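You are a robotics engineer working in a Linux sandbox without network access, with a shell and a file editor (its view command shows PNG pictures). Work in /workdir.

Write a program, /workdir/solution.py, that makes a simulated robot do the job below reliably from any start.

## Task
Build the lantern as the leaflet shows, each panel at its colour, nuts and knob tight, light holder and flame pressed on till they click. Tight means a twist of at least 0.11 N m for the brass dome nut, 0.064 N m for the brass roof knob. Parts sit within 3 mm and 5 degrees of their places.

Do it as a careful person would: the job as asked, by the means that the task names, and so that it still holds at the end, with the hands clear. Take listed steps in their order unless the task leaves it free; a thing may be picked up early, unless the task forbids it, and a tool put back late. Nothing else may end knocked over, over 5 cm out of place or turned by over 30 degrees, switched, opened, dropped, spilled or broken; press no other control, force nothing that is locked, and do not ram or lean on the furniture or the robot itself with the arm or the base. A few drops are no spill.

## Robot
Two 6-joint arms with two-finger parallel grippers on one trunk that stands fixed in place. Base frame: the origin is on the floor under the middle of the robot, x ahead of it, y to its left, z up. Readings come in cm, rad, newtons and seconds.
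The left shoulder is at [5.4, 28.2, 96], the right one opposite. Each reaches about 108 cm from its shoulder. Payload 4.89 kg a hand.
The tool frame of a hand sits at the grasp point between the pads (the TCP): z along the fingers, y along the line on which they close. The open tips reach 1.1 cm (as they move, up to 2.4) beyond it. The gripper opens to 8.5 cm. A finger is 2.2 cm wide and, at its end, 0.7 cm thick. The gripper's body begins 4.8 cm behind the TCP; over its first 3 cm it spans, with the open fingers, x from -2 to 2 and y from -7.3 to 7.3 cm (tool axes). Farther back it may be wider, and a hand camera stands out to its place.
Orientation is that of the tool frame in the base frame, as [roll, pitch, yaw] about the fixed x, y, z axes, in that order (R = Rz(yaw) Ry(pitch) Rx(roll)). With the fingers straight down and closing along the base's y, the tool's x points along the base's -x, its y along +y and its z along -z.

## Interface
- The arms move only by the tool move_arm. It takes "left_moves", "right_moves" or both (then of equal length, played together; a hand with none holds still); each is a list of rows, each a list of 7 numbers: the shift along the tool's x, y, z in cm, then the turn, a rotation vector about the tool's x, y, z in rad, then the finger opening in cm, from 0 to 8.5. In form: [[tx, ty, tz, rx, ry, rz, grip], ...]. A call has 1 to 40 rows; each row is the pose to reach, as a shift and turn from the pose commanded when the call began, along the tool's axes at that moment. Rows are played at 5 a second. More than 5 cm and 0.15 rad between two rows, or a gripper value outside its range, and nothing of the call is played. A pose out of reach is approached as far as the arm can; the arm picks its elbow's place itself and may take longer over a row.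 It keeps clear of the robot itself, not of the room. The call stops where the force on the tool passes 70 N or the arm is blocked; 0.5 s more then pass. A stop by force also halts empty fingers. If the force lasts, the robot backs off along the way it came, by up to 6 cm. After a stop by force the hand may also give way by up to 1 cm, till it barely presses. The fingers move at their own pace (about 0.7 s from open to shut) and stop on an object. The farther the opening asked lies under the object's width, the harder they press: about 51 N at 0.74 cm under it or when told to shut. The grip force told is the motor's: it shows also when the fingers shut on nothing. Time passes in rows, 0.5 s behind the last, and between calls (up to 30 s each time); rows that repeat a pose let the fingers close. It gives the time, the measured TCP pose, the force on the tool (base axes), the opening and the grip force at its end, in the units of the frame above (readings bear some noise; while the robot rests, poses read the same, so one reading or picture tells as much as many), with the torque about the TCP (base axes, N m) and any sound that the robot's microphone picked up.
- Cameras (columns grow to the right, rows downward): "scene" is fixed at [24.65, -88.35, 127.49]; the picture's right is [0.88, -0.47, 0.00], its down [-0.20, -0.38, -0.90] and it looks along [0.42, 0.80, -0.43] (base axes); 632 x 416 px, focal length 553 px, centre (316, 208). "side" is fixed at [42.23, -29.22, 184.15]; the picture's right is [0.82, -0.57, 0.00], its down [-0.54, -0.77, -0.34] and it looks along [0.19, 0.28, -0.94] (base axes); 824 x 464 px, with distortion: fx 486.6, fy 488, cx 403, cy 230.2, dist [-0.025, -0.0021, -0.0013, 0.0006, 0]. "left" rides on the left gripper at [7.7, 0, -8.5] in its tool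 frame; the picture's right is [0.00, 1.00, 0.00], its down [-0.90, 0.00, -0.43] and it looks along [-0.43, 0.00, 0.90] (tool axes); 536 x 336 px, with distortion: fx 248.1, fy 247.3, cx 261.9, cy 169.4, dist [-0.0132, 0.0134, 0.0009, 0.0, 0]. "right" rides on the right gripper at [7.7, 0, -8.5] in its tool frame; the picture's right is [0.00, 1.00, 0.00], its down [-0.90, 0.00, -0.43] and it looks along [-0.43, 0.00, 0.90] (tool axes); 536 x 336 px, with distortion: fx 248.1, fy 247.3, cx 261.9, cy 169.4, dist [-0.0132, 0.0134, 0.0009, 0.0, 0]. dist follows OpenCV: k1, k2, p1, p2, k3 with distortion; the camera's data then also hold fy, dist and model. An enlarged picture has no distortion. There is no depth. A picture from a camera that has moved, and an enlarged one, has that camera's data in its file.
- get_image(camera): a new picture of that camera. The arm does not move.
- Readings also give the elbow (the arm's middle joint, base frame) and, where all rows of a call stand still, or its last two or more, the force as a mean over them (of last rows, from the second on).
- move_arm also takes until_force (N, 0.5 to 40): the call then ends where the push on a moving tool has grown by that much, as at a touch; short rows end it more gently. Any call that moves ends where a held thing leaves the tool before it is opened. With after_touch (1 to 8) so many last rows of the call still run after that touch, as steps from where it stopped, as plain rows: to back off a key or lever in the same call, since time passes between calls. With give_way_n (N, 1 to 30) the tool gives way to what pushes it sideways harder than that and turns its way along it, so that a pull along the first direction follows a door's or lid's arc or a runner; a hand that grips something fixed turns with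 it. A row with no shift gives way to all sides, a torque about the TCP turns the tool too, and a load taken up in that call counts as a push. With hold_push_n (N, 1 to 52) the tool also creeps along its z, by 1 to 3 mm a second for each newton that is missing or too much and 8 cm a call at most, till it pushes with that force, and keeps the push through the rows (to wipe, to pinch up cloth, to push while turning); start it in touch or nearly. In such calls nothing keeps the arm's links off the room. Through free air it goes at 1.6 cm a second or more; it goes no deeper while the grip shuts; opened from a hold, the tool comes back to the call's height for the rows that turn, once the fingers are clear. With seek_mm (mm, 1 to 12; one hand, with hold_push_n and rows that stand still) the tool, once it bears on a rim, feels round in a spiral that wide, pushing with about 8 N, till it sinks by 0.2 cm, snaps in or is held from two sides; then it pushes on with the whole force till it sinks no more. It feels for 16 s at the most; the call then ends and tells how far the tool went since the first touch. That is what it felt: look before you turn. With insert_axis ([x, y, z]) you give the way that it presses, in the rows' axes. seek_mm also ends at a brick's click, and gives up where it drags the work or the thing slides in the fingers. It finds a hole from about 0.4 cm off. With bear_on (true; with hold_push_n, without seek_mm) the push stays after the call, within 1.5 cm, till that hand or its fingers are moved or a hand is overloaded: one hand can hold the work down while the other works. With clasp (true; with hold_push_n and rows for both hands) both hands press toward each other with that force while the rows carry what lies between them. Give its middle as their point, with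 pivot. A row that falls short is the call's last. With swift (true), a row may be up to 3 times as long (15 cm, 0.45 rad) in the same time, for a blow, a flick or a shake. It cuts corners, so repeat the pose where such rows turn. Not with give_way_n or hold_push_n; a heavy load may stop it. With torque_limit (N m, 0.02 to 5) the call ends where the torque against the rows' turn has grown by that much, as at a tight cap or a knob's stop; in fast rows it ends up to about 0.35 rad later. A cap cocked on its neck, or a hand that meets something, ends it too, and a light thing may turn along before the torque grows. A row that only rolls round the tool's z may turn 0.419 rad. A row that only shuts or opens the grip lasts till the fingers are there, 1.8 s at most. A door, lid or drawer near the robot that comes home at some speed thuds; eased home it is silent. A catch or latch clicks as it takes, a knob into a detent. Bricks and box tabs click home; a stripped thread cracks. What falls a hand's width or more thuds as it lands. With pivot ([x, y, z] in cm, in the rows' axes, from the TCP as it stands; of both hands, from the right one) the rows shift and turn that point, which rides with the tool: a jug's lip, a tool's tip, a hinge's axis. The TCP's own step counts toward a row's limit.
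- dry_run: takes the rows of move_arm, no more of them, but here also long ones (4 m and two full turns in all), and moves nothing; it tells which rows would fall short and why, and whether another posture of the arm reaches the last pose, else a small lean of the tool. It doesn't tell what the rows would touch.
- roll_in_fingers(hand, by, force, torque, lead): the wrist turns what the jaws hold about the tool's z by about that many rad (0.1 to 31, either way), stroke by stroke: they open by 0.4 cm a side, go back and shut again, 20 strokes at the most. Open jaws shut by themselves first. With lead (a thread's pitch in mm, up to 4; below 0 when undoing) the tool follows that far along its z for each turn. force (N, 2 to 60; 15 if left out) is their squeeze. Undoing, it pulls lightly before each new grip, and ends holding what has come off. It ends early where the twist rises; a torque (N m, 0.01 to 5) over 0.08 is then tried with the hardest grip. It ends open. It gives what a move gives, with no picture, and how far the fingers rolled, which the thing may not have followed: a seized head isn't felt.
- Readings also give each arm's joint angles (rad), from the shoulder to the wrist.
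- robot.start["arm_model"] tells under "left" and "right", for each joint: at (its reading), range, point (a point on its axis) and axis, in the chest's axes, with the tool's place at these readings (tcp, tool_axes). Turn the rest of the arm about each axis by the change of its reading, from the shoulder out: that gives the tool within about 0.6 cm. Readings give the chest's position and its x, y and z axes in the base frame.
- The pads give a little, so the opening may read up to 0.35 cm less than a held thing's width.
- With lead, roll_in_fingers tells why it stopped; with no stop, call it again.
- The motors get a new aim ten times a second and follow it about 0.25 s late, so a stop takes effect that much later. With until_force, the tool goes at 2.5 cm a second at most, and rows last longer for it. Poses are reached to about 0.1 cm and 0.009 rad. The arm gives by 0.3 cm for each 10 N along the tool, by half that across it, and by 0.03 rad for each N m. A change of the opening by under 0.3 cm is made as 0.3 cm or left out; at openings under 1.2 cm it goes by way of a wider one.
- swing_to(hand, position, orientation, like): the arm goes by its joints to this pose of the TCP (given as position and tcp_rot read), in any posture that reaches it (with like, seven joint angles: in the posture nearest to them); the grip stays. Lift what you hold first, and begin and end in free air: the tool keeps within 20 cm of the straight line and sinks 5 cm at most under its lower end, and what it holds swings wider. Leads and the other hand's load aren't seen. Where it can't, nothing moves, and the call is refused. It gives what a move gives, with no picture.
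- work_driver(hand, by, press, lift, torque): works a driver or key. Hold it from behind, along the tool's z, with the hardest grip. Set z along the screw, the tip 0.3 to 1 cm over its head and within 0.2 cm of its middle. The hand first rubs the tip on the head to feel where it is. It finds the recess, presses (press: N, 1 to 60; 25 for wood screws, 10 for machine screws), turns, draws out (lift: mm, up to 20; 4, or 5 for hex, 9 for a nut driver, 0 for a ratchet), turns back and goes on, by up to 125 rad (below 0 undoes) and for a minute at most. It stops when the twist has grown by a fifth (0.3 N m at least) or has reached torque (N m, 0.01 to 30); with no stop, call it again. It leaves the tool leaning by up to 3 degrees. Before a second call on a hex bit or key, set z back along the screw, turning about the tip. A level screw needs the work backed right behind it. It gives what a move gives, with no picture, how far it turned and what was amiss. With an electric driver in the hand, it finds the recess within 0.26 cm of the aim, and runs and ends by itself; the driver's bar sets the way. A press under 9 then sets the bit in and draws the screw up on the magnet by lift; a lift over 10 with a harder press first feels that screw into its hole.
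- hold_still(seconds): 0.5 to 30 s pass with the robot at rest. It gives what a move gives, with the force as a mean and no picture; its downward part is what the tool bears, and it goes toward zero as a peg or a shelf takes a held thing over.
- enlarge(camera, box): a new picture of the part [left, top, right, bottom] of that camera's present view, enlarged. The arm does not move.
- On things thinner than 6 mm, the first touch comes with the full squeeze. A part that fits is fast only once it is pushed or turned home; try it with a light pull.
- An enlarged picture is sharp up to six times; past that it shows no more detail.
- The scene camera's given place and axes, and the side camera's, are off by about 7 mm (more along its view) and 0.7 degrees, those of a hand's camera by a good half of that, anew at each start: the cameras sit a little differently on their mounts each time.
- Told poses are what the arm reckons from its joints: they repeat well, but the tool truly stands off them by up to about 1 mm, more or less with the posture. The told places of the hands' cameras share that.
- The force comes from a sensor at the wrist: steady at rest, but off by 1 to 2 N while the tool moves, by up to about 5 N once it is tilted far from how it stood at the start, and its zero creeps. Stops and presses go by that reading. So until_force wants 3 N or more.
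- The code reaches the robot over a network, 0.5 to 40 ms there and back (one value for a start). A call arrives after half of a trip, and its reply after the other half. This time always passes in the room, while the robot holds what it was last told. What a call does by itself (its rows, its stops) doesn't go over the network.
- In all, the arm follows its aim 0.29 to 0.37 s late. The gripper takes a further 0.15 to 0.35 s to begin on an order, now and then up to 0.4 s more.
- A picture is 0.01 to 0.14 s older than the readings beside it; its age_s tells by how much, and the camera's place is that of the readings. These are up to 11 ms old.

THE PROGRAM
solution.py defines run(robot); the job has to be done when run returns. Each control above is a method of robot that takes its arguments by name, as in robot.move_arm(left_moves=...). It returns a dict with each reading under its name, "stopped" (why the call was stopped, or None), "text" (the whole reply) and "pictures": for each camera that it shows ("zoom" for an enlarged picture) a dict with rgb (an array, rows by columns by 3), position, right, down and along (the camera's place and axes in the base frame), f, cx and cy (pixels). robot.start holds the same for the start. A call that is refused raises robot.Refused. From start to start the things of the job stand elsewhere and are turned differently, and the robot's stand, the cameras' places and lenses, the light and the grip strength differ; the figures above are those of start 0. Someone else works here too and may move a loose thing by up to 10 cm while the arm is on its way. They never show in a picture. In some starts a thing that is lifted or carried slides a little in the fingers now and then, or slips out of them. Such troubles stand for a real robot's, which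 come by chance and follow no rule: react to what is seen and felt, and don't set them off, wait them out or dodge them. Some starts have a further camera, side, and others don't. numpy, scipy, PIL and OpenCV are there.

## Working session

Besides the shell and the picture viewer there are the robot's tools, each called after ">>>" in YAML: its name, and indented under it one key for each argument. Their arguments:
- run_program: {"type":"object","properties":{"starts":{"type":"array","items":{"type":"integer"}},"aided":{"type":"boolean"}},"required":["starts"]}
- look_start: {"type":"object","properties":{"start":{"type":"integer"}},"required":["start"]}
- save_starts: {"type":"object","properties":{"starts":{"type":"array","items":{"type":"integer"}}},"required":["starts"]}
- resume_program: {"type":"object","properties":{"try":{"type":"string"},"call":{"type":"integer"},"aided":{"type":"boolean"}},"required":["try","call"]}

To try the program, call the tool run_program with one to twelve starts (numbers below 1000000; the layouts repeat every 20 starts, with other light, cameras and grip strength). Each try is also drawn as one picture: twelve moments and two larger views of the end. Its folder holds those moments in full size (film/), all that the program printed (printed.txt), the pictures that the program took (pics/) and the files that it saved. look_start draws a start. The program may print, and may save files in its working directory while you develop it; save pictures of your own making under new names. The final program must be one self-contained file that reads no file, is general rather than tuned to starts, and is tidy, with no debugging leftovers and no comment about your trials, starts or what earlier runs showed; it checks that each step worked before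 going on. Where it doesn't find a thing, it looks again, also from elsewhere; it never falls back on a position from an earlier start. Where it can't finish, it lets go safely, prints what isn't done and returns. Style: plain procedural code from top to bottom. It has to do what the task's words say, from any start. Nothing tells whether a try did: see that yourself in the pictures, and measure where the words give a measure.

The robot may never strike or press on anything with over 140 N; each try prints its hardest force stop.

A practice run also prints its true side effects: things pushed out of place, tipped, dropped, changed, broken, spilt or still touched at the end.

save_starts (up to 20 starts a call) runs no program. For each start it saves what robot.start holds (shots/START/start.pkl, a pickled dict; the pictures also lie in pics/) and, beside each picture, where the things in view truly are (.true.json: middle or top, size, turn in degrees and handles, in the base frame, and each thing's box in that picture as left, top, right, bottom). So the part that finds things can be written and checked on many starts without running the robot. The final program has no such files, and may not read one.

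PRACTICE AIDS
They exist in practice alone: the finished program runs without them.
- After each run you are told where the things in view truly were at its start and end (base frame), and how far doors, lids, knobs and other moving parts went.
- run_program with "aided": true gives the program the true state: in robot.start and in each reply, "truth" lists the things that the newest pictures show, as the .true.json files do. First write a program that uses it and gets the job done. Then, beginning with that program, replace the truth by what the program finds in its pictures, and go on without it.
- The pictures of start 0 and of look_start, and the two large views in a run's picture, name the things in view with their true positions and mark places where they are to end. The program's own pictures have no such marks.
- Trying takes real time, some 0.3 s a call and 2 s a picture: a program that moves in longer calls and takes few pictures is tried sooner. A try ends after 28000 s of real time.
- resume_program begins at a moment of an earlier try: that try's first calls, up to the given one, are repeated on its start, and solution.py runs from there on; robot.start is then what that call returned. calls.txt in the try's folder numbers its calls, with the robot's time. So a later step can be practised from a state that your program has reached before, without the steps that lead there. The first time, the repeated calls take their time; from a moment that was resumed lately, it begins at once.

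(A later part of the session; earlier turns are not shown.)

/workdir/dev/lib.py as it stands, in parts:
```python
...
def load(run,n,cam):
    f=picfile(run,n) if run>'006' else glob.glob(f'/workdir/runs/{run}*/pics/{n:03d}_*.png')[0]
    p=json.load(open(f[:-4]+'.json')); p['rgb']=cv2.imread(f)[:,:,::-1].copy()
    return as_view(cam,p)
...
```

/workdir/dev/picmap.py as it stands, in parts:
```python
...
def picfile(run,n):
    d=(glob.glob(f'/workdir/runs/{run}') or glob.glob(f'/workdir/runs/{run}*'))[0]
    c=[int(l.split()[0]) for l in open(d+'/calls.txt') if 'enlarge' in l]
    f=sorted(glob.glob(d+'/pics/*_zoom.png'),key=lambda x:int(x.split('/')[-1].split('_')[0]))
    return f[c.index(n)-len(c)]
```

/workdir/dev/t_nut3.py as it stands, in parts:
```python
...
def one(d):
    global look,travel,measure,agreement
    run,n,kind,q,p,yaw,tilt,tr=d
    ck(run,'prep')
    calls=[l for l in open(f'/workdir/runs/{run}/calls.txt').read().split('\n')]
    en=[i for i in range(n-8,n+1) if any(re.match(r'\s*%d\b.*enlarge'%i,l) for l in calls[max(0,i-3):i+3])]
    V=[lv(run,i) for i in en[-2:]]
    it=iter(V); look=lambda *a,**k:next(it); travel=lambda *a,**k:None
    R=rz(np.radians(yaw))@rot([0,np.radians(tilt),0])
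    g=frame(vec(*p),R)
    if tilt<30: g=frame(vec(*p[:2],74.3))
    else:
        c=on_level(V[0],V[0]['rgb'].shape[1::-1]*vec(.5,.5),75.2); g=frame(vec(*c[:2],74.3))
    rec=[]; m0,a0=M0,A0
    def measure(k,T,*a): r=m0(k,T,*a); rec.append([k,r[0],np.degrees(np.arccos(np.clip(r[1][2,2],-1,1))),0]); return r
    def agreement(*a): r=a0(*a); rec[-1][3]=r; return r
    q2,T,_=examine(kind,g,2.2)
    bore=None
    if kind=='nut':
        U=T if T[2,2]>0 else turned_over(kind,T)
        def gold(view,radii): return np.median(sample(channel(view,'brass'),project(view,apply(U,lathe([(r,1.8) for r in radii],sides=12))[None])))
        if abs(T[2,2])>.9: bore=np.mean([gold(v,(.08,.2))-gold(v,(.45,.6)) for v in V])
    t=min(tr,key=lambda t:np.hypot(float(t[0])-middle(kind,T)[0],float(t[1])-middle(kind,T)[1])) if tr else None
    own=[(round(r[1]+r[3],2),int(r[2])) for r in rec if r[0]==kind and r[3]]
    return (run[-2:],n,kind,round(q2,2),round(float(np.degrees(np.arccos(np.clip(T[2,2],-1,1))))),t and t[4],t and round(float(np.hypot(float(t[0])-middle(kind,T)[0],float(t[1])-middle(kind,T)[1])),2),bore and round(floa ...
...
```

```bash
cd /workdir && ls runs/021_start40/pics | sed -n '1,3p'; ls runs/021_start40/pics | wc -l; cat dev/picmap.py; python3 - <<'E'
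import cv2,glob,numpy as np
exec(open('/workdir/dev/picmap.py').read())
ims=[cv2.imread('start0/pics/000_side.png')]
for n in (214,216):
    try: ims.append(cv2.resize(cv2.imread(picfile('021_start40',n)),(412,300)))
    except Exception as e: print(e)
print(sorted(glob.glob('runs/021_start40/film/*')))
cv2.imwrite('/tmp/a.png',ims[0])
E
```

```text
000_left.json
000_left.png
000_right.json
378
import glob
def picfile(run,n):
    d=(glob.glob(f'/workdir/runs/{run}') or glob.glob(f'/workdir/runs/{run}*'))[0]
    c=[int(l.split()[0]) for l in open(d+'/calls.txt') if 'enlarge' in l]
    f=sorted(glob.glob(d+'/pics/*_zoom.png'),key=lambda x:int(x.split('/')[-1].split('_')[0]))
    return f[c.index(n)-len(c)]
['runs/021_start40/film/00_0s.png', 'runs/021_start40/film/01_54s.png', 'runs/021_start40/film/02_99s.png', 'runs/021_start40/film/03_144s.png', 'runs/021_start40/film/04_209s.png', 'runs/021_start40/film/05_292s.png', 'runs/021_start40/film/06_364s.png', 'runs/021_start40/film/07_506s.png', 'runs/021_start40/film/08_709s.png', 'runs/021_start40/film/09_879s.png', 'runs/021_start40/film/10_1029s.png', 'runs/021_start40/film/11_1176s.png']
```

View /workdir/start0/pics/000_side.png

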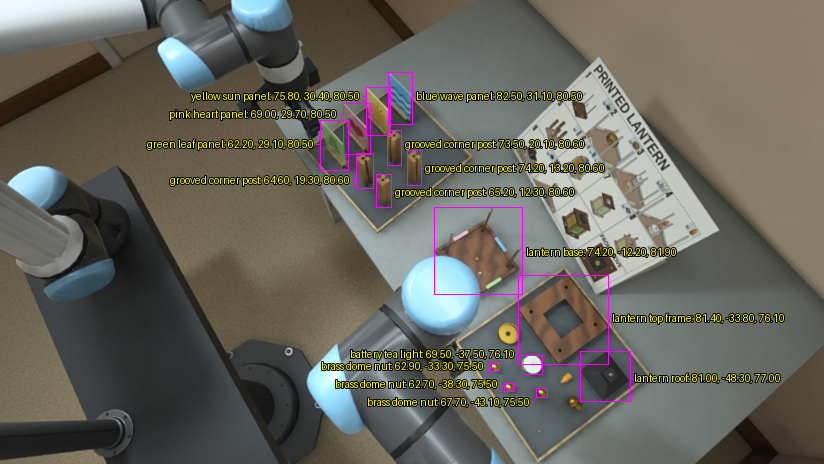

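```bash
cd /workdir && python3 - <<'E'
import cv2,glob,json,numpy as np
ims=[cv2.imread('runs/021_start40/film/06_364s.png')]
l=[]
for f in sorted(glob.glob('runs/021_start40/pics/*_zoom.json')):
    p=json.load(open(f))
    if p['position'][1]<-50 and p['f']<400: l.append(f); print(f,p['position'],p['f'])
for f in l[:3]: ims.append(cv2.imread(f[:-5]+'.png'))
ims=[cv2.resize(i,(632,416)) for i in ims]
while len(ims)<4: ims.append(ims[0]*0)
cv2.imwrite('/tmp/a.png',np.vstack([np.hstack(ims[:2]),np.hstack(ims[2:4])]))
E
```

```text
runs/021_start40/pics/257_zoom.json [79.18, -57.51, 107.14] 243.4
runs/021_start40/pics/259_zoom.json [85.39, -66.63, 107.18] 243.4
runs/021_start40/pics/263_zoom.json [88.45, -51.51, 107.16] 243.4
runs/021_start40/pics/294_zoom.json [56.46, -64.24, 114.44] 243.4
runs/021_start40/pics/347_zoom.json [79.27, -57.59, 107.11] 243.4
```

View /tmp/a.png

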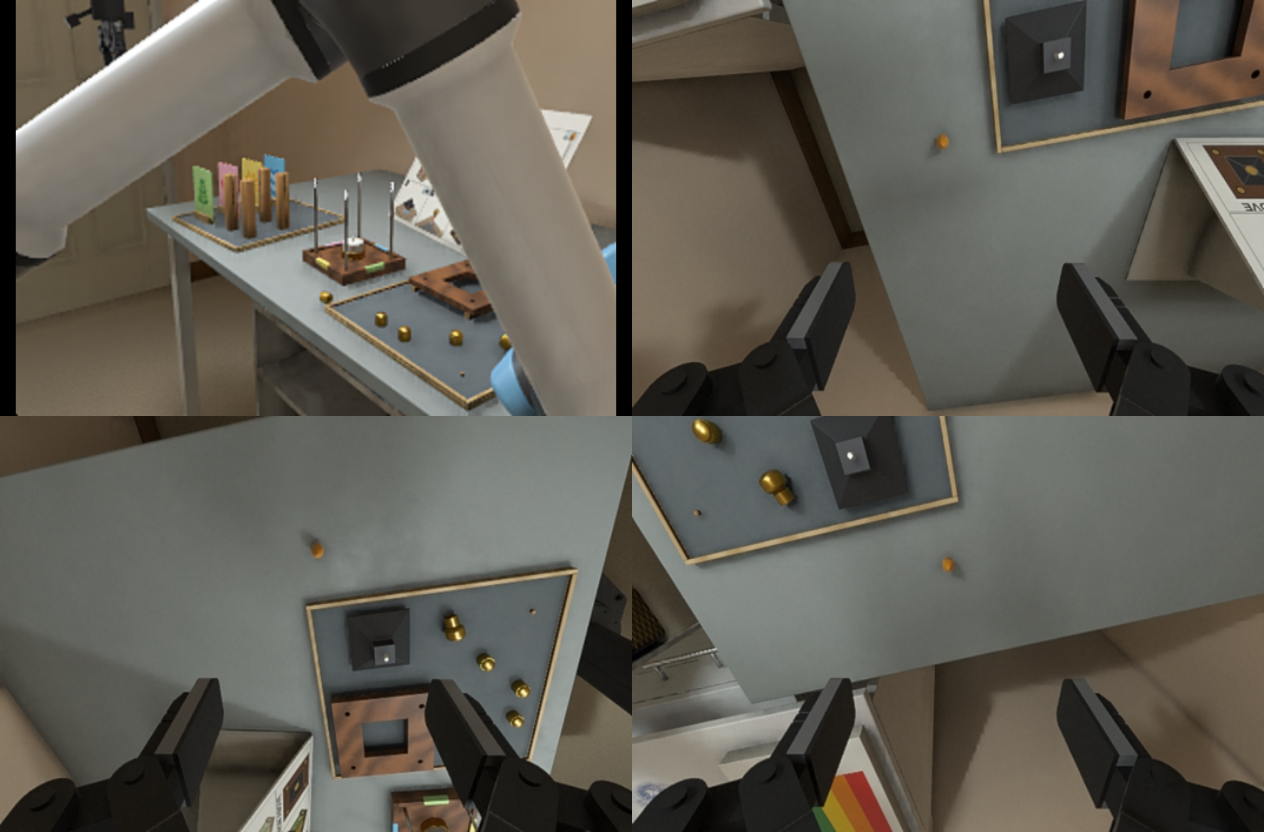

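```bash
cd /workdir
python3 lg.py 021_start35 631 720 | cut -c1-190 | grep -v "meas\|move r {} \|move l {} " | tail -40; cat show.py | head -30
```

```text
 631 1085.5 !! INJECTED drop of blue at [77.94 5.8 102.93]
 631 1085.5 !! hover the blue slipped out of the fingers
 631 1085.5 !! put_panel the blue slipped out of the fingers
 631 1085.5 back_off
 642 1104.6 -> find_lantern 0.09
 642 1104.6 put_panel blue
 658 1127.4 locate blue
 660 1131.0 detect blue z74.3 0.80(70,5)t90 0.43(72,9)
 666 1158.5 examined blue q 1.83 [77.86 5.12 74.22] yaw 167.1 tilt 89.5
 666 1158.5 take blue
 666 1158.5 grip none
 666 1158.5 nudge blue
 671 1175.7 move l {u3.0} [63.71 0.21 76.72] F [1.1 0.7 1.1] w 0.0 | s14 TOUCH
 673 1179.5 move l {u4.0} [66.05 1.79 76.9] F [0.2 0.2 1.] w 0.0 | 
 673 1179.5 -> nudge 1.0
 673 1179.5 !! take the blue lies where no hand can take it
 673 1179.5 !! put_panel the blue lies where no hand can take it
 673 1179.5 back_off
 684 1199.6 -> find_lantern 0.01
 684 1199.6 put_panel blue
 700 1222.4 locate blue
 704 1231.7 detect blue z74.3 0.84(71,5)t90 0.35(66,5)t90
 704 1231.7 detect blue z78.2 0.31(72,-0)t90
 708 1252.0 examined blue q 1.74 [78.21 5.17 74.22] yaw -161.3 tilt 89.5
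 708 1252.0 take blue
 708 1252.0 grip none
 708 1252.0 nudge blue
 713 1269.8 move l {u3.0} [79.94 5.61 76.5] F [0.4 -0.3 1.2] w 0.0 | s14 TOUCH
 715 1273.5 move l {u4.0} [77.09 5.39 76.63] F [1. -0.9 -0.6] w 0.0 | 
 715 1273.5 -> nudge 1.0
 715 1273.5 !! take the blue lies where no hand can take it
 715 1273.5 !! put_panel the blue lies where no hand can take it
 715 1273.5 back_off
"""show.py run fit# ... : overlays of these fits -> /tmp/a.png"""
import sys,glob,cv2,numpy as np,os
exec(open('/workdir/dev/picmap.py').read())
d=(glob.glob('/workdir/runs/'+sys.argv[1]) or glob.glob('/workdir/runs/'+sys.argv[1]+'*'))[0]; T=[]
for a in sys.argv[2:]:
    if a[0]=='p': f=picfile(sys.argv[1],int(a[1:]))
    else: f=glob.glob(d+'/f%03d_*.jpg'%int(a))[0]
    im=cv2.imread(f)
    for k in range(max(1,im.shape[1]//530)):
        t=np.zeros((330,536,3),'u1'); c=im[:330,k*(im.shape[1]//max(1,im.shape[1]//530)):][:,:536]; t[:c.shape[0],:c.shape[1]]=c
        cv2.putText(t,os.path.basename(f)[:-4],(3,16),0,.55,(0,255,255),1); T.append(t)
C=min(3,len(T)); T+=[T[0]*0]*(-len(T)%C)
M=np.vstack([np.hstack(T[i:i+C]) for i in range(0,len(T),C)]); s=float(os.environ.get('Z',.8))
cv2.imwrite('/tmp/a.png',cv2.resize(M,None,fx=s,fy=s,interpolation=cv2.INTER_AREA))
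```

```bash
cd /workdir && cat > lastex.py <<'E'
"""lastex.py RUN_startK:call ... : the pictures of the last examine before that call -> /tmp/a.png"""
import sys,re,cv2,numpy as np,os
exec(open('/workdir/dev/picmap.py').read())
T=[]
for a in sys.argv[1:]:
    run,c=a.split(':'); c=int(c)
    ex=[int(l.split()[0]) for l in open(f'/workdir/runs/{run}/log.txt') if ' examined ' in l and int(l.split()[0])<=c][-1]
    cs=[int(l.split()[0]) for l in open(f'/workdir/runs/{run}/calls.txt') if 'enlarge' in l and int(l.split()[0])<=ex][-int(os.environ.get('N',1)):]
    for n in cs:
        t=cv2.resize(cv2.imread(picfile(run,n)),(430,270)); cv2.putText(t,f'{run[4:]} {n}',(3,16),0,.55,(0,255,255),2); T.append(t)
C=min(3,len(T)); T+=[T[0]*0]*(-len(T)%C)
cv2.imwrite('/tmp/a.png',np.vstack([np.hstack(T[i:i+C]) for i in range(0,len(T),C)]))
E
python3 lastex.py 021_start35:673 021_start35:887 021_start35:1219 021_start37:556 021_start38:925 021_start38:1190 021_start38:1417 021_start45:616 021_start45:823 021_start47:794 021_start47:1114 021_start44:1356
```

```text
(no output)
```

View /tmp/a.png

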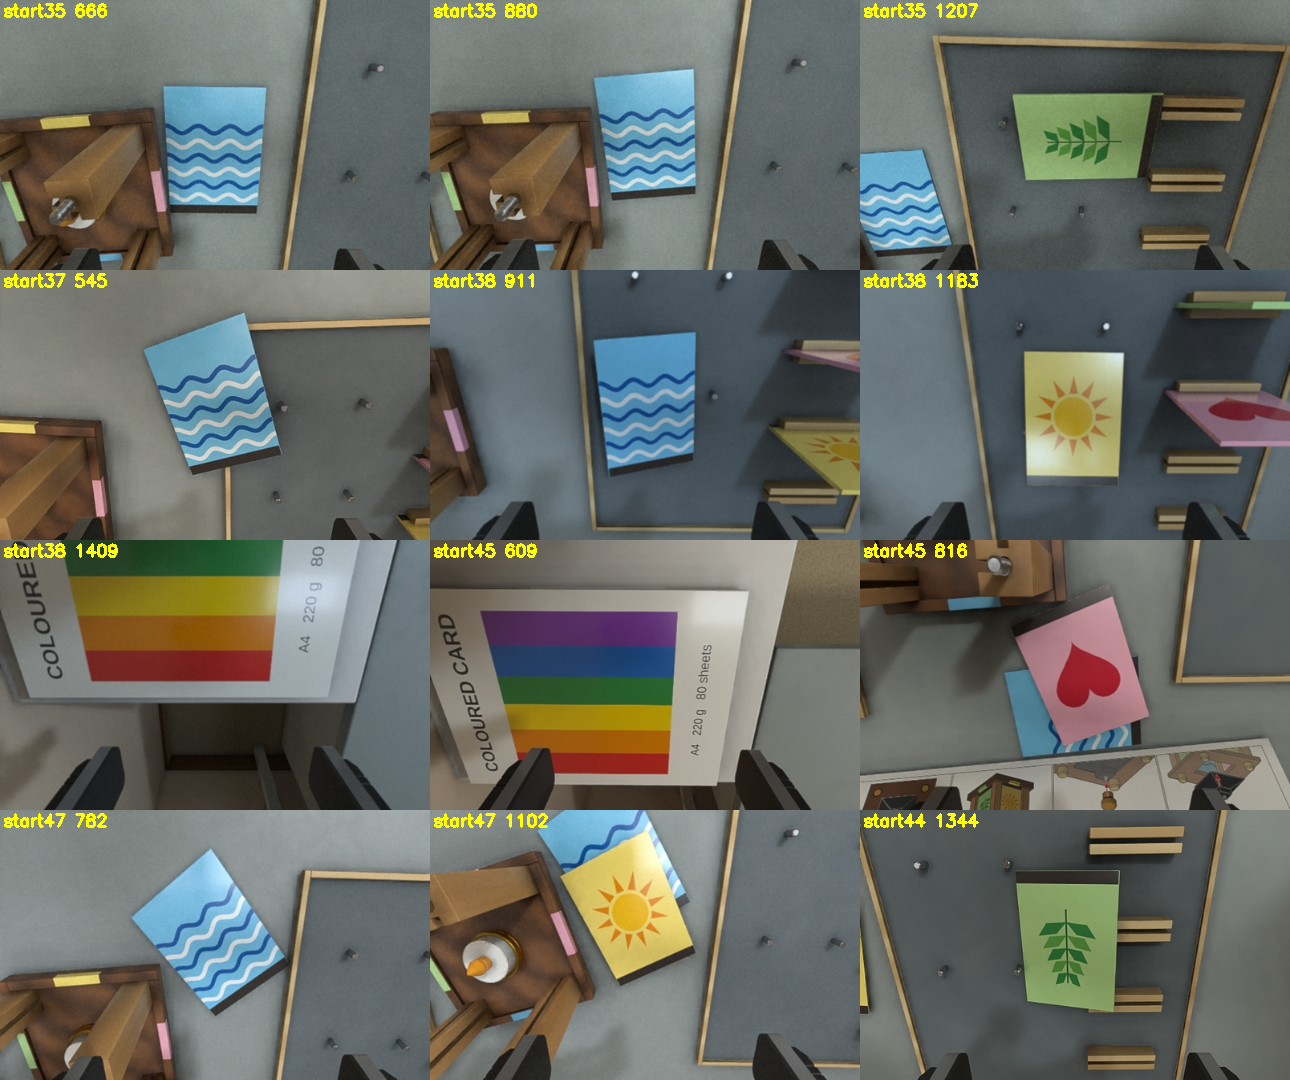

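```bash
cd /workdir && python3 lg.py 021_start42 715 815 | cut -c1-175 | grep -v "move r {} \|move l {} \|detect" | tail -62
```

```text
 715 1309.9 !! INJECTED drop of blue at [79.13 -5.71 102.76]
 715 1309.9 !! hover the blue slipped out of the fingers
 715 1309.9 !! put_panel the blue slipped out of the fingers
 715 1309.9 back_off
 727 1330.5 meas #274 base n2 sh 0.86 [76.09 -15.94 74.04] yaw 2.5 tilt 0.1 TRUE [76.1, -16.0] z74.0 y-88.0 t0
 727 1330.5 -> find_lantern 0.11
 727 1330.5 put_panel blue
 734 1338.1 meas #275 post n2 sh 0.50 [80.86 -10.71 75.9] yaw -88.2 tilt 0.0 TRUE [80.9, -10.7] z75.8 y-178.0 t0
 734 1338.1 meas #276 post n2 sh 0.42 [81.25 -20.71 75.88] yaw -176.8 tilt 0.0 TRUE [81.3, -20.7] z75.8 y94.0 t0
 744 1354.4 meas #277 post n2 sh 0.56 [80.75 -10.8 75.85] yaw -87.8 tilt 0.1 TRUE [80.9, -10.7] z75.8 y-178.0 t0
 744 1354.4 meas #278 post n2 sh 0.70 [81.18 -20.91 75.83] yaw -175.6 tilt 0.1 TRUE [81.3, -20.7] z75.8 y94.0 t0
 744 1354.4 locate blue
 753 1378.3 meas #279 blue n2 sh 0.61 [78.31 7.23 74.13] yaw -176.8 tilt 0.3 TRUE [78.4, 7.8] z74.6 y84.0 t93 ag 0.67
 753 1378.3 meas #280 blue n2 sh 0.83 [78.93 6.59 72.29] yaw -177.6 tilt 5.4 TRUE [78.4, 7.8] z74.6 y84.0 t93 ag 0.78
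 753 1378.3 meas #281 blue n2 sh 0.35 [79.77 2.9 77.87] yaw -175.7 tilt 90.8 TRUE [78.4, 7.8] z74.6 y84.0 t93 ag 0.37
 753 1378.3 examined blue q 1.61 [78.93 6.59 72.29] yaw -177.6 tilt 5.4
 753 1378.3 take blue
 753 1378.3 grip right [78.31 7.34 82.51] z [0.06 -0.07 -1.] x [0.04 -1. 0.07] w 0.3 1.7
 756 1385.5 meas #282 blue n1 sh 0.70 [79.03 6.63 72.29] yaw -176.9 tilt 5.5 TRUE [78.4, 7.8] z74.6 y84.0 t93
 756 1385.5 meas #283 blue n4 sh 0.68 [79.04 6.51 72.2] yaw -176.9 tilt 5.5 TRUE [78.4, 7.8] z74.6 y84.0 t93
 757 1389.2 move r {u3.0} [78.4 7.33 82.45] F [-0.2 -0.1 1.] w 1.72 | 
 759 1393.1 move r {u25.0} [78.4 7.31 85.45] F [0.2 0. 0.] w 0.27 | 
 762 1399.9 seems_unmoved right
 763 1399.9 meas #284 base n1 sh 0.77 [76.12 -15.91 74.1] yaw 2.4 tilt 0.1 TRUE [76.1, -16.0] z74.0 y-88.0 t0
 763 1399.9 -> seems_unmoved 1.0
 763 1399.9 bring right
 765 1402.1 -> bring [81.04 -15.64 98.59] yaw -87.9 tilt 179.9
 766 1404.6 move r {u4.0} [80.99 -15.66 98.62] F [0. 0.2 0.4] w 0.27 | 
 766 1404.6 -> hover [81.04 -15.64 98.59] yaw -87.9 tilt 179.9
 771 1412.0 move r {u3.0} [81.02 -15.65 97.43] F [-0.2 0.2 0.4] w 0.27 | 
 772 1413.2 move r {u8.0} [81.01 -15.65 97.4] F [-0.2 0.1 0.9] w 0.27 | s3 TOUCH
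 774 1415.7 move r {u5.0} [81. -15.62 97.38] F [0. 0.1 1.] w 0.27 | s5 TOUCH
 776 1418.1 move r {u5.0} [81.02 -15.64 97.4] F [-0.1 0.1 0.8] w 0.27 | s4 TOUCH
 778 1420.6 move r {u5.0} [80.98 -15.58 97.37] F [0.5 0.2 0.5] w 0.27 | s4 TOUCH
 780 1423.0 move r {u5.0} [81.09 -15.6 97.37] F [0.2 0.4 1.1] w 0.27 | s5 TOUCH
 780 1423.0 !! seat the blue does not go down to its place
 780 1423.0 !! put_panel the blue does not go down to its place
 780 1423.0 back_off
 783 1426.8 put_panel blue
 790 1434.0 meas #285 post n2 sh 0.64 [80.83 -10.63 75.83] yaw -88.4 tilt 0.3 TRUE [80.9, -10.7] z75.8 y-178.0 t0
 790 1434.0 meas #286 post n2 sh 0.62 [81.25 -20.68 75.86] yaw -175.5 tilt 0.0 TRUE [81.3, -20.7] z75.8 y94.0 t0
 793 1441.1 seems_unmoved right
 794 1441.1 meas #287 base n1 sh 0.76 [76.09 -15.94 74.1] yaw 2.5 tilt 0.1 TRUE [76.1, -16.0] z74.0 y-88.0 t0
 794 1441.1 -> seems_unmoved 1.0
 794 1441.1 bring right
 796 1443.3 -> bring [81.03 -15.6 98.54] yaw -87.8 tilt 179.9
 797 1445.8 move r {u4.0} [80.95 -15.66 98.57] F [-0.5 0.4 0.3] w 0.27 | 
 797 1445.8 -> hover [81.03 -15.6 98.54] yaw -87.8 tilt 179.9
 804 1455.4 move r {u3.0} [80.97 -15.58 97.36] F [0.1 0. 0.1] w 0.27 | 
 805 1456.6 move r {u8.0} [80.99 -15.44 97.13] F [-0.3 1.2 0.8] w 0.27 | s3 TOUCH
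 807 1459.0 move r {u5.0} [80.99 -15.46 97.1] F [-0.5 1.2 2.] w 0.27 | s5 TOUCH
 809 1461.6 move r {u5.0} [80.99 -15.49 97.1] F [-0.7 0.8 1.1] w 0.27 | s5 TOUCH
 811 1463.9 move r {u5.0} [81. -15.44 97.11] F [-0.8 1.3 0.7] w 0.27 | s4 TOUCH
 813 1466.4 move r {u5.0} [80.99 -15.49 97.1] F [0.7 0.9 0.9] w 0.27 | s4 TOUCH
 813 1466.4 !! seat the blue does not go down to its place
 813 1466.4 !! put_panel the blue does not go down to its place
 813 1466.4 back_off
```

```bash
cd /workdir && f(){ echo "== $1"; python3 lg.py $1 $2 $3 | cut -c1-165 | grep -v "move r {} \|move l {} \|detect\|meas.* post\|meas.* base\|seems_unm\|find_lantern\|bring\|back_off\|put_panel" | awk '/TOUCH/{n++; if(n>4) next} !/TOUCH/{n=0} {print}' | tail -${4:-40}; }; f 021_start43 500 782 52; f 021_start43 1011 1229 32
```

```text
== 021_start43
 548 962.8 move r {u4.0} [75.19 -19.59 100.21] F [0.5 -2.7 0.2] w 0.28 | 
 548 962.8 -> hover [75.16 -19.5 100.26] yaw 104.7 tilt 179.5
 551 968.3 move r {u3.0} [75.11 -19.45 99.08] F [0.3 -0.7 -0.2] w 0.28 | s11 TOUCH
 552 969.5 move r {u8.0} [75.16 -19.45 98.85] F [1.2 -0.5 0.3] w 0.28 | s3 TOUCH
 554 971.8 move r {u5.0} [75.16 -19.5 98.87] F [0.1 -1.1 -0.3] w 0.28 | s4 TOUCH
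 556 974.3 move r {u5.0} [75.17 -19.48 98.86] F [0.8 -0.3 0.1] w 0.28 | s4 TOUCH
 560 979.0 !! seat the blue does not go down to its place
 578 1002.6 move r {u4.0} [75.24 -19.25 100.97] F [0.5 -0.4 0.3] w 0.28 | s9 TOUCH
 578 1002.6 -> hover [75.18 -19.32 101.37] yaw 105.6 tilt 179.5
 581 1007.1 move r {u3.0} [75.31 -19.37 100.96] F [0.1 -0.2 0.] w 0.28 | s7 TOUCH
 588 1015.6 move r {u3.0} [75.2 -19.29 100.96] F [0.3 0.5 0.4] w 0.28 | s7 TOUCH
 594 1023.0 move r {u3.0} [75.23 -19.42 100.97] F [0.1 0.2 0.4] w 0.28 | s7 TOUCH
 597 1027.5 move r {u3.0} [75.22 -19.22 100.99] F [0.1 -0.6 0.1] w 0.28 | s7 TOUCH
 677 1136.5 !! enter the blue does not go in
 687 1147.2 hand_over right
 687 1147.2 meeting [66.94 -6.66 95.58] takes [-0. -0. -1.] gives [0.44 0.75 -0.49] tips [-0. -2.01 5.5] views 1
 696 1166.3 meas #221 blue n2 sh 0.97 [68.32 -4.16 88.14] yaw 149.9 tilt 54.0 TRUE [66.0, -8.2] z84.6 y-120.0 t54
 696 1166.3 meas #222 blue n2 sh 0.94 [68.69 -3.55 87.61] yaw 149.9 tilt 54.0 TRUE [66.0, -8.2] z84.6 y-120.0 t54
 696 1166.3 meas #223 blue n2 sh 0.51 [69.12 -3.59 86.52] yaw 152.2 tilt 65.1 TRUE [66.0, -8.2] z84.6 y-120.0 t54
 696 1166.3 meas #224 blue n2 sh 0.47 [68.95 -3.94 85.52] yaw 153.1 tilt 59.3 TRUE [66.0, -8.2] z84.6 y-120.0 t54
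 698 1171.9 move l {u4.0} [66.8 -6.81 95.38] F [0.5 -0.6 0.1] w 2.44 | 
 702 1180.9 hand_over left
 702 1180.9 meeting [66.24 -7.86 96.02] takes [0. 0. -1.] gives [0.43 -0.75 -0.5] tips [0. 0. 7.91] views 2
 714 1205.7 meas #225 blue n3 sh 0.87 [66.09 -7.82 85.77] yaw -149.5 tilt 0.5 TRUE [66.2, -7.7] z85.8 y-60.0 t0
 714 1205.7 meas #226 blue n3 sh 0.87 [66.09 -7.82 85.77] yaw -149.5 tilt 0.5 TRUE [66.2, -7.7] z85.8 y-60.0 t0
 714 1205.7 meas #227 blue n3 sh 0.87 [66.09 -7.82 85.77] yaw -149.5 tilt 0.5 TRUE [66.2, -7.7] z85.8 y-60.0 t0
 714 1205.7 meas #228 blue n3 sh 0.46 [65.95 -7.74 81.87] yaw -148.8 tilt 1.2 TRUE [66.2, -7.7] z85.8 y-60.0 t0
 716 1211.3 move r {u4.0} [66.13 -7.66 96.07] F [0. 0.1 0.7] w 2.28 | 
 727 1229.4 move r {u4.0} [75.56 -20.74 98.43] F [0.1 -0.2 0.1] w 0.28 | 
 727 1229.4 -> hover [75.58 -20.79 98.47] yaw 105.5 tilt 179.9
 730 1234.7 move r {u3.0} [75.67 -20.79 97.28] F [-0.7 0. -0.1] w 0.28 | 
 731 1239.7 move r {u8.0} [75.64 -20.77 87.62] F [-0.4 -0.5 0.2] w 0.28 | 
 733 1244.2 move r {u5.0} [75.6 -20.78 86.06] F [0.1 0.1 1.3] w 0.28 | s15 TOUCH
 734 1245.9 press 2
 742 1260.6 move r {u5.0} [75.48 -21.12 90.1] F [-0.2 0.5 1.6] w 0.0 | s23 TOUCH
 743 1263.3 move r {'hold_push_n': 10} [75.5 -21.11 90.08] F [-0.2 -0.8 9.9] w 0.0 | 
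 746 1266.4 -> press 0.01
 746 1266.4 CHECKPOINT blue
 763 1291.6 locate yellow
 771 1306.4 meas #234 yellow n2 sh 0.85 [73.48 17.61 74.74] yaw 175.6 tilt 2.5 TRUE [73.3, 17.7] z74.6 y-94.0 t3 ag 0.85
 771 1306.4 meas #235 yellow n2 sh 0.85 [73.49 17.61 74.74] yaw 175.6 tilt 2.5 TRUE [73.3, 17.7] z74.6 y-94.0 t3 ag 0.85
 771 1306.4 meas #236 yellow n2 sh 0.41 [79.36 17.18 73.23] yaw 175.7 tilt 35.1 TRUE [73.3, 17.7] z74.6 y-94.0 t3 ag 0.32
 771 1306.4 examined yellow q 1.79 [73.22 17.6 74.73] yaw 175.6 tilt 0.0
 771 1306.4 take yellow
 771 1306.4 grip right [73.22 17.6 85.] z [0. 0. -1.] x [-0.08 -1. 0.] w 0.3 1.7
 776 1318.9 meas #237 yellow n1 sh 0.62 [73.06 17.59 74.73] yaw 177.1 tilt 0.0 TRUE [73.3, 17.7] z74.6 y-94.0 t3
 776 1318.9 meas #238 yellow n4 sh 0.52 [73.05 17.51 74.68] yaw 177.2 tilt 0.1 TRUE [73.3, 17.7] z74.6 y-94.0 t3
 778 1323.5 move r {u3.0} [73.06 17.54 84.99] F [-0.2 0.2 0.5] w 1.76 | 
 779 1325.3 will drop yellow after 2
 780 1327.1 move r {u25.0} [73.09 17.55 87.56] F [0.2 -0.3 -1.] w 0.28 | 
 782 1330.8 !! INJECTED drop of yellow at [73.09 17.56 87.55]
 782 1330.8 !! take the yellow slipped out of the fingers
== 021_start43
1047 1817.1 meas #286 green n2 sh 0.63 [56.68 17.2 74.53] yaw 179.2 tilt 2.1 TRUE [57.4, 17.2] z74.6 y-91.0 t3 ag 0.73
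1047 1817.1 meas #287 green n2 sh 0.63 [56.68 17.21 74.53] yaw 179.2 tilt 2.1 TRUE [57.4, 17.2] z74.6 y-91.0 t3 ag 0.73
1047 1817.1 meas #288 green n2 sh 0.42 [59.28 11.22 78.05] yaw 179.2 tilt 90.1 TRUE [57.4, 17.2] z74.6 y-91.0 t3 ag 0.38
1047 1817.1 examined green q 1.46 [56.9 17.18 74.53] yaw 179.2 tilt 0.0
1047 1817.1 take green
1047 1817.1 grip right [56.9 17.18 84.8] z [0. 0. -1.] x [-0.01 -1. 0.] w 0.3 1.7
1050 1824.2 meas #289 green n1 sh 0.63 [56.88 17.18 74.53] yaw 179.2 tilt 0.2 TRUE [57.4, 17.2] z74.6 y-91.0 t3
1050 1824.2 meas #290 green n4 sh 0.54 [56.88 16.96 74.44] yaw 179.2 tilt 0.2 TRUE [57.4, 17.2] z74.6 y-91.0 t3
1052 1828.9 move r {u3.0} [56.86 16.98 84.71] F [-0.3 0.4 0.3] w 1.68 | 
1054 1832.8 move r {u25.0} [56.81 16.95 87.8] F [-0.4 -0.1 -1.2] w 0.28 | 
1061 1845.3 move r {u4.0} [71.8 -27.53 98.65] F [-0.5 0.1 0.1] w 0.28 | 
1061 1845.3 -> hover [71.81 -27.51 98.59] yaw -159.3 tilt 179.9
1063 1849.0 move r {u3.0} [71.78 -27.55 98.01] F [-0.8 0.4 0.7] w 0.28 | s9 TOUCH
1066 1853.6 move r {u3.0} [71.74 -27.59 98.02] F [-0.3 0.2 0.8] w 0.28 | s8 TOUCH
1070 1859.3 move r {u3.0} [71.83 -27.57 98.01] F [0.1 0.1 0.4] w 0.28 | s8 TOUCH
1073 1864.1 move r {u3.0} [71.74 -27.58 98.01] F [-0.4 0. 0.4] w 0.28 | s9 TOUCH
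1178 2006.3 !! enter the green does not go in
1193 2027.3 move r {u4.0} [72.24 -27.02 98.52] F [0.1 0. -0.6] w 0.28 | 
1193 2027.3 -> hover [72.16 -27.04 98.56] yaw -163.9 tilt 179.9
1196 2032.1 move r {u3.0} [72.16 -27.04 97.91] F [0.3 -0.1 0.9] w 0.28 | s9 TOUCH
1200 2038.0 move r {u3.0} [72.15 -27.07 97.93] F [0.2 0. 0.4] w 0.28 | s9 TOUCH
1207 2047.4 move r {u3.0} [72.24 -27. 97.34] F [1.1 0.6 -0.5] w 0.28 | 
1208 2052.5 move r {u8.0} [72.19 -27. 87.76] F [-1.3 -0.8 0.8] w 0.28 | 
1210 2056.4 move r {u5.0} [72.2 -27.03 86.55] F [-1.8 0. -0.2] w 0.28 | s12 TOUCH
1212 2058.8 move r {u5.0} [72.18 -26.96 86.51] F [-1.5 -0.4 -0.8] w 0.28 | s4 TOUCH
1214 2061.2 move r {u5.0} [72.23 -27.02 86.5] F [-2. -1.6 0.] w 0.28 | s4 TOUCH
1216 2063.6 move r {u5.0} [72.25 -27. 86.5] F [-2.6 -0.6 1.3] w 0.28 | s4 TOUCH
1217 2065.2 press 2
1225 2080.0 move r {u5.0} [72.24 -26.98 90.09] F [0.1 0.1 1.9] w 0.0 | s23 TOUCH
1226 2082.7 move r {'hold_push_n': 10} [72.23 -26.93 90.06] F [0.5 0. 10.8] w 0.0 | 
1229 2085.8 -> press -0.01
1229 2085.8 CHECKPOINT green
```

```bash
cd /workdir && cat > pl.sh <<'E'
#!/bin/bash
# pl.sh RUN_startK from to [n]: panel-insertion digest
python3 lg.py $1 $2 $3 | cut -c1-150 | grep -E "meas.* post|examined|grip |hover \[|!!|meeting|-> press|u3.0|hold_push|nudge" | awk '/u3.0/{n++; if(n>2) next} !/u3.0/{n=0} {print}' | tail -${4:-40}
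E
chmod +x pl.sh; ./pl.sh 021_start43 500 560; ./pl.sh 021_start43 1011 1196 | grep -v "u3.0"; echo; ./pl.sh 021_start44 753 1148 60 | grep -v "put_panel"
```

```text
 500 868.2 !! INJECTED drop of blue at [78.09 10.73 89.92]
 500 868.2 !! hover the blue slipped out of the fingers
 500 868.2 !! put_panel the blue slipped out of the fingers
 517 890.7 meas #205 post n2 sh 0.66 [74.31 -16.22 75.76] yaw -75.6 tilt 0.2 TRUE [74.4, -16.2] z75.8 y-166.0 t0
 517 890.7 meas #206 post n2 sh 0.61 [76.86 -25.88 75.81] yaw -163.5 tilt 0.0 TRUE [76.9, -25.9] z75.8 y105.0 t0
 525 905.1 meas #207 post n2 sh 0.70 [74.25 -16.3 75.78] yaw -75.5 tilt 0.1 TRUE [74.4, -16.2] z75.8 y-166.0 t0
 525 905.1 meas #208 post n2 sh 0.73 [76.79 -26. 75.73] yaw -164.6 tilt 0.1 TRUE [76.9, -25.9] z75.8 y105.0 t0
 532 932.0 examined blue q 1.30 [75.61 11.24 73.63] yaw 169.0 tilt 15.0
 532 932.0 grip right [72.35 9.36 84.51] z [0.26 0.01 -0.97] x [-0.18 -0.98 -0.06] w 0.3 1.7
 539 945.8 move r {u3.0} [72.51 9.37 84.56] F [0.1 0.1 -0.1] w 1.68 | 
 548 962.8 -> hover [75.16 -19.5 100.26] yaw 104.7 tilt 179.5
 551 968.3 move r {u3.0} [75.11 -19.45 99.08] F [0.3 -0.7 -0.2] w 0.28 | s11 TOUCH
 560 979.0 !! seat the blue does not go down to its place
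 560 979.0 !! put_panel the blue does not go down to its place
1011 1749.4 !! INJECTED drop of green at [57.69 18.41 86.59]
1011 1749.4 !! take the green slipped out of the fingers
1011 1749.4 !! put_panel the green slipped out of the fingers
1028 1772.3 meas #282 post n2 sh 0.63 [76.92 -25.64 75.75] yaw -162.4 tilt 0.0 TRUE [77.0, -25.6] z75.8 y107.0 t0
1028 1772.3 meas #283 post n2 sh 0.54 [67.29 -28.31 75.86] yaw 101.4 tilt 0.2 TRUE [67.4, -28.3] z75.8 y11.0 t0
1038 1788.9 meas #284 post n2 sh 0.71 [76.91 -25.73 75.76] yaw -163.2 tilt 0.1 TRUE [77.0, -25.6] z75.8 y107.0 t0
1038 1788.9 meas #285 post n2 sh 0.59 [67.19 -28.41 75.73] yaw 101.6 tilt 0.1 TRUE [67.4, -28.3] z75.8 y11.0 t0
1047 1817.1 examined green q 1.46 [56.9 17.18 74.53] yaw 179.2 tilt 0.0
1047 1817.1 grip right [56.9 17.18 84.8] z [0. 0. -1.] x [-0.01 -1. 0.] w 0.3 1.7
1061 1845.3 -> hover [71.81 -27.51 98.59] yaw -159.3 tilt 179.9
1178 2006.3 !! enter the green does not go in
1178 2006.3 !! put_panel the green does not go in
1188 2019.0 meas #292 post n2 sh 0.77 [76.93 -25.64 75.76] yaw -162.5 tilt 0.0 TRUE [77.0, -25.6] z75.8 y107.0 t0
1188 2019.0 meas #293 post n2 sh 0.69 [67.32 -28.38 75.79] yaw 102.0 tilt 0.2 TRUE [67.4, -28.3] z75.8 y11.0 t0
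1193 2027.3 -> hover [72.16 -27.04 98.56] yaw -163.9 tilt 179.9

 753 1450.0 !! INJECTED drop of yellow at [71.35 -5.86 103.03]
 753 1450.0 !! hover the yellow slipped out of the fingers
 772 1477.5 meas #286 post n2 sh 0.61 [66.62 -21.31 75.87] yaw 87.9 tilt 0.2 TRUE [66.6, -21.3] z75.8 y-3.0 t0
 772 1477.5 meas #287 post n2 sh 0.58 [67.14 -11.38 75.87] yaw -1.1 tilt 0.1 TRUE [67.2, -11.4] z75.8 y-93.0 t0
 782 1493.1 meas #288 post n2 sh 0.58 [66.62 -21.47 75.83] yaw 87.4 tilt 0.1 TRUE [66.6, -21.3] z75.8 y-3.0 t0
 782 1493.1 meas #289 post n2 sh 0.64 [67.2 -11.31 75.85] yaw -3.0 tilt 0.0 TRUE [67.2, -11.4] z75.8 y-93.0 t0
 791 1521.1 examined yellow q 1.40 [72.04 7.12 73.99] yaw 177.1 tilt 0.0
 791 1521.1 grip left [72.04 7.12 84.26] z [0. 0. -1.] x [0.05 1. 0.] w 0.3 1.7
 798 1537.9 move l {u3.0} [72.07 7.15 84.23] F [0. -0.4 0.1] w 1.72 | 
 807 1553.3 -> hover [66.91 -16.39 99.67] yaw 86.7 tilt 180.0
 811 1558.7 move l {u3.0} [66.96 -16.36 99.26] F [0.2 -0.5 0.1] w 0.28 | s7 TOUCH
 817 1566.2 move l {u3.0} [67.01 -16.45 99.27] F [1.2 0. 0.2] w 0.28 | s7 TOUCH
 924 1707.3 !! enter the yellow does not go in
 934 1719.0 meas #296 post n2 sh 0.61 [66.63 -21.42 75.76] yaw 87.1 tilt 0.2 TRUE [66.6, -21.3] z75.8 y-3.0 t0
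 934 1719.0 meas #297 post n2 sh 0.63 [67.22 -11.33 75.81] yaw -2.6 tilt 0.1 TRUE [67.2, -11.4] z75.8 y-93.0 t0
 939 1727.5 -> hover [66.93 -16.39 100.15] yaw 86.6 tilt 180.0
 946 1736.0 move l {u3.0} [67.02 -16.38 99.77] F [1.1 -0.8 0.6] w 0.28 | s7 TOUCH
 949 1740.4 move l {u3.0} [66.96 -16.38 99.75] F [0.1 -0.8 0.4] w 0.28 | s7 TOUCH
1050 1875.6 !! enter the yellow does not go in
1060 1887.3 meas #299 post n2 sh 0.67 [66.63 -21.4 75.77] yaw 87.0 tilt 0.1 TRUE [66.6, -21.3] z75.8 y-3.0 t0
1060 1887.3 meas #300 post n2 sh 0.61 [67.21 -11.31 75.82] yaw -2.7 tilt 0.0 TRUE [67.2, -11.4] z75.8 y-93.0 t0
1060 1887.3 meeting [68.11 -3.25 95.58] takes [0. 0. -1.] gives [0.43 -0.75 -0.5] tips [-0. 2.01 5.5] views 1
1075 1922.3 meeting [67.42 -2.05 96.02] takes [0. 0. -1.] gives [0.43 0.75 -0.49] tips [0. 0. 7.91] views 1
1096 1965.4 -> hover [66.92 -16.29 98.49] yaw 86.7 tilt 179.8
1102 1973.8 move l {u3.0} [67.02 -16.3 97.49] F [0.7 -1.2 1.4] w 0.28 | s10 TOUCH
1111 1984.7 !! seat the yellow does not go down to its place
1121 1997.0 meas #310 post n2 sh 0.62 [66.62 -21.41 75.74] yaw 87.1 tilt 0.2 TRUE [66.6, -21.3] z75.8 y-3.0 t0
1121 1997.0 meas #311 post n2 sh 0.62 [67.21 -11.32 75.81] yaw -2.6 tilt 0.1 TRUE [67.2, -11.4] z75.8 y-93.0 t0
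1127 2007.1 -> hover [66.93 -16.3 98.47] yaw 86.6 tilt 179.8
1131 2013.4 move l {u3.0} [66.94 -16.35 97.47] F [0.8 -1.2 0.8] w 0.28 | s10 TOUCH
1140 2024.4 !! seat the yellow does not go down to its place
```

```bash
cd /workdir && cat src/detect.py; grep -n "^def \|^[A-Z_]* =" src/vision.py; sed -n '/^def measure/,$p' src/vision.py
```

```text
# ---------------------------------------------------------------- finding parts in a picture

def paint(shape, polygons):
    mask = np.zeros(shape, np.uint8)
    for uv in polygons:
        cv2.fillConvexPoly(mask, np.round(uv[hull(uv)] * 8).astype(np.int32), 1, shift=3)
    return mask


def seen(view, points):
    """Pixels of these points, and which of them are in the picture and not behind a finger."""
    if 'open' not in view:
        view['open'] = 1 - paint(view['rgb'].shape[:2], [to_pixels(view, piece) for piece in view['fingers']])
        view['open'][[0, -1]] = view['open'][:, [0, -1]] = 0
    uv = project(view, points)
    return uv, sample(view['open'], np.clip(uv, -9, 9999))


def ground(centre, half, grain, z):
    """A level grid of points; columns run along x and rows along y."""
    n = int(half / grain)
    x, y = np.meshgrid(*[c + grain * np.arange(-n, n + 1) for c in centre[:2]])
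    return np.dstack([x, y, np.full_like(x, z)])


def table_grey(views):
    """The tints of the bare table, which is the lighter of the common greys in front of the robot."""
    values = []
    for view in views:
        uv, valid = seen(view, ground((72, view['told'][1, 3]), 16, 0.5, TABLE))
        values.append(sample(tints(view), uv)[valid > 0])
    values = np.concatenate(values)
    tint = np.zeros(2)
    for spread in (0.2, 0.1, 0.06):
        greys = values[np.linalg.norm(values[:, 1:] - tint, axis=1) < spread]
        tint = np.median(greys[:, 1:], 0)
    return np.float32([np.percentile(greys[:, 0], 75), *tint])


def silhouette_scores(view, kind, poses, half):
    """How well the part's silhouette in each of these poses suits the view, for shifts of up to half."""
    grain, lens, centre = GRAIN[kind], eye(view)[:3, 3], middle(kind, poses[0])
    z, n = centre[2], int(half / grain)
    nothing = np.zeros((len(poses), 2 * n + 1, 2 * n + 1), np.float32)

    def flat(piece, T):
        ray = apply(T, piece) - lens
        return (lens[:2] + ray[:, :2] * (z - lens[2]) / np.minimum(ray[:, 2:], -1.0) - centre[:2]) / grain

    extent = np.concatenate([flat(corners_of(kind), T) for T in poses])
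    if np.abs(extent).max() > 150:
        return nothing
    low = np.floor(extent.min(0)) - 6
    width, height = (np.ceil(extent.max(0)) + 7 - low).astype(int)
    x, y = np.meshgrid(centre[0] + grain * (low[0] + np.arange(-n, width + n)), centre[1] + grain * (low[1] + np.arange(-n, height + n)))
    uv, valid = seen(view, np.dstack([x, y, np.full_like(x, z)]))
    valid = valid.astype(np.float32)
    layers = []
    for surface, pieces, _ in MODELS[kind]:
        if surface != 'hole':
            value, suits = (sample(image, uv) for image in likeness(view, surface))
            layers.append((pieces, [valid, valid * value, valid * value ** 2, valid * suits]))
    if layers[0][1][3].sum() * grain ** 2 < 0.15 * size_of(kind) ** 2:
        return nothing

    def means(planes, mask):
        count, *sums = (cv2.matchTemplate(plane, mask.astype(np.float32), cv2.TM_CCORR) for plane in planes)
        return count / max(mask.sum(), 1), *(total / np.maximum(count, 1) for total in sums)

    def score(T, pieces, planes):
        body = paint((height, width), [flat(piece, T) - low for piece in pieces])
        ring = cv2.dilate(body, cv2.getStructuringElement(cv2.MORPH_ELLIPSE, (9, 9))) - body
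        (in_view, a, a2, suits), (ring_in_view, b, b2) = means(planes, body), means(planes[:3], ring)
        scatter = np.sqrt(np.maximum(2 * (a2 + b2) - (a + b) ** 2, 0) + 0.3 ** 2)
        return (a - b) / scatter * ramp(suits, 0.1, 0.7) * ramp(np.minimum(in_view, ring_in_view), 0.3, 0.85)

    return np.array([np.mean([score(T, *layer) for layer in layers], 0) for T in poses], np.float32)


def match(views, kind, rests, p, half):
    """Tries the part in each of these rests, with its middle within half of over p. Returns the best (score, pose) pairs."""
    poses = [frame(p - middle(kind, T) * (1, 1, 0)) @ T for T in rests]
    scores = np.mean([silhouette_scores(view, kind, poses, half) for view in views], 0)
    best, which, n = scores.max(0), scores.argmax(0), len(scores[0]) // 2
    peaks = np.argwhere((best == cv2.dilate(best, np.ones((7, 7), np.uint8))) & (best > 0.25))
    found = [(float(best[i, j]), frame(GRAIN[kind] * vec(j - n, i - n, 0)) @ poses[which[i, j]]) for i, j in peaks]
    return sorted(found, key=lambda f: -f[0])


def detect(view, kind, rests, centre, radius):
    """Where, within radius of centre and on its level, the view seems to show this part; the likeliest first."""
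    cell = 8.0 if GRAIN[kind] < 0.25 else 12.0
    cells = ground(centre, radius + cell / 2, cell, centre[2])
    found = [f for c in cells[seen(view, cells)[1] > 0] for f in match([view], kind, rests, c, cell / 2 + 0.5)]
    kept = []
    for score, T in sorted(found, key=lambda f: -f[0]):
        if all(norm(middle(kind, T) - middle(kind, other)) > 10 * GRAIN[kind] for _, other in kept):
            kept.append((score, T))
    return kept


def measure(kind, guess, views, spread, reaches=(0.4, 0.25, 0.15, 0.08, 0.05)):
    """Refines a part's pose; spread gives the expected shifts and turns about its middle. Returns (share, pose)."""
    pivot = frame(middle(kind, guess))
    rest = inv(pivot) @ guess
    model = [(surface, pieces, covers + S['built'] * (kind == 'base')) for surface, pieces, covers in MODELS[kind]]
    x, share = fit(model, lambda x, view: inv(eye(view)) @ shifted(pivot, x) @ rest, spread, views, reaches)
    return share, shifted(pivot, x) @ rest


def by_notches(T, views):
    """A post's pose, turned by quarters so that its grooves are where its top shows notches."""
    patch, notches, weights = box(0.1, 0.08, (POST_HEIGHT, POST_HEIGHT)), [], []
    spots = np.array([turned(patch + (1.05 if k % 2 else 0.85, 0, 0), k * QUARTER / 2) for k in range(8)])
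    for view in views:
        shade = sample(tints(view), project(view, apply(T, spots))).mean(1)
        notches.append(np.minimum(0.5, np.linalg.norm(shade[::2] - np.median(shade[1::2], 0), axis=1)))
        behind = bearing(-apply(inv(T), eye(view)[:3, 3]))      # a rod may hide the side that is turned away
        weights.append(0.02 + (np.abs(wrap(np.arange(4) * QUARTER - behind)) > 0.55))
    notch = np.average(notches, 0, weights)
    return T @ frame(R=rz(QUARTER * np.argmax(notch + np.roll(notch, 1))))


def shows_bore(T, views):
    """Whether what seems a standing nut has its bore upward, which is a deeper gold than the face round it."""
    def gold(view, radii):
        return np.median(sample(channel(view, 'brass'), project(view, apply(T, lathe([(r, 1.8) for r in radii], sides=12))[None])))

    return np.mean([gold(view, (0.08, 0.2)) - gold(view, (0.45, 0.6)) for view in views]) > 0.12


def by_strip(colour, T, views):
    """A fallen panel's pose, turned end for end if need be, so that its black strip is at the foot."""
    def evidence(P):
        shades = []
        for view in views:
            facing = unit(eye(view)[:3, 3] - P[:3, 3]) @ P[:3, 0]
            uv, valid = seen(view, apply(P, [[(np.copysign(0.15, facing), y, STRIP_HEIGHT / 2) for y in np.arange(-3.5, 4)]]))
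            shades += list(sample(tints(view) - S['grey', view['camera']], uv)[(valid > 0) & (abs(facing) > 0.15), 0])
        return 0.15 * P[2, 2] - (np.median(shades) if shades else -0.6)

    return max(T, turned_over(colour, T), key=evidence)


def agreement(kind, T, views):
    """How well the part's silhouette at T is filled with its colour, and free of it around."""
    return float(np.mean([max(0.0, silhouette_scores(view, kind, [T], GRAIN[kind] * 1.1).max()) for view in views]))


def room(view, centre, half, own=None):
    """A function that gives, for points near centre, the distance to anything in the view that is not bare top."""
    grain = half / 80
    grid = ground(centre, half, grain, centre[2])
    uv, valid = seen(view, grid)
    light, u, v = cv2.split(sample(tints(view) - S['grey', view['camera']], uv))
    taken = (np.hypot(u, v) > 0.17) | (light > 0.3) | (valid == 0)
    if own is not None:
        mine = paint(view['open'].shape, [project(view, apply(own[1], piece)) for piece in pieces_of(own[0])])
        taken &= cv2.dilate(sample(mine, uv), np.ones((5, 5), np.uint8)) == 0
    taken = cv2.morphologyEx(taken.astype(np.uint8), cv2.MORPH_OPEN, np.ones((2, 2), np.uint8))
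    taken |= paint(taken.shape, [(piece - grid[0, 0])[:, :2] / grain for piece in S['things'].values()])      # some are too grey to show
    distance = cv2.distanceTransform(1 - taken, cv2.DIST_L2, 5) - cv2.distanceTransform(taken, cv2.DIST_L2, 5)
    return lambda points: grain * sample(distance, (points[None, :, :2] - grid[0, 0, :2]) / grain)[0]
5:def as_view(camera, picture):
12:def look(hand, target=None, radius=None, past_load=True):
32:def eye(view):
37:def to_pixels(view, q):
41:def project(view, p):
45:def on_level(view, uv, z):
53:HUES = {'wood': (44, 14, 0.11), 'orange': (65, 5, 0.3), 'brass': (75, 11, 0.22), 'yellow': (76, 12, 0.15),
57:def ramp(x, low, high):
61:def tints(view):
67:def likeness(view, surface):
83:def channel(view, surface):
94:def sample(image, uv):
99:def hull(uv):
103:def inside(polygon, uv, margin):
109:def outline(view, pieces, covers, T, spacing=4.0):
138:def edge_profiles(view, name, uv, normals, reach):
149:def edge_offsets(view, name, uv, normals, reach):
160:def fit(model, place, spread, views, reaches=(0.4, 0.25, 0.15, 0.08, 0.05), x=None):
```

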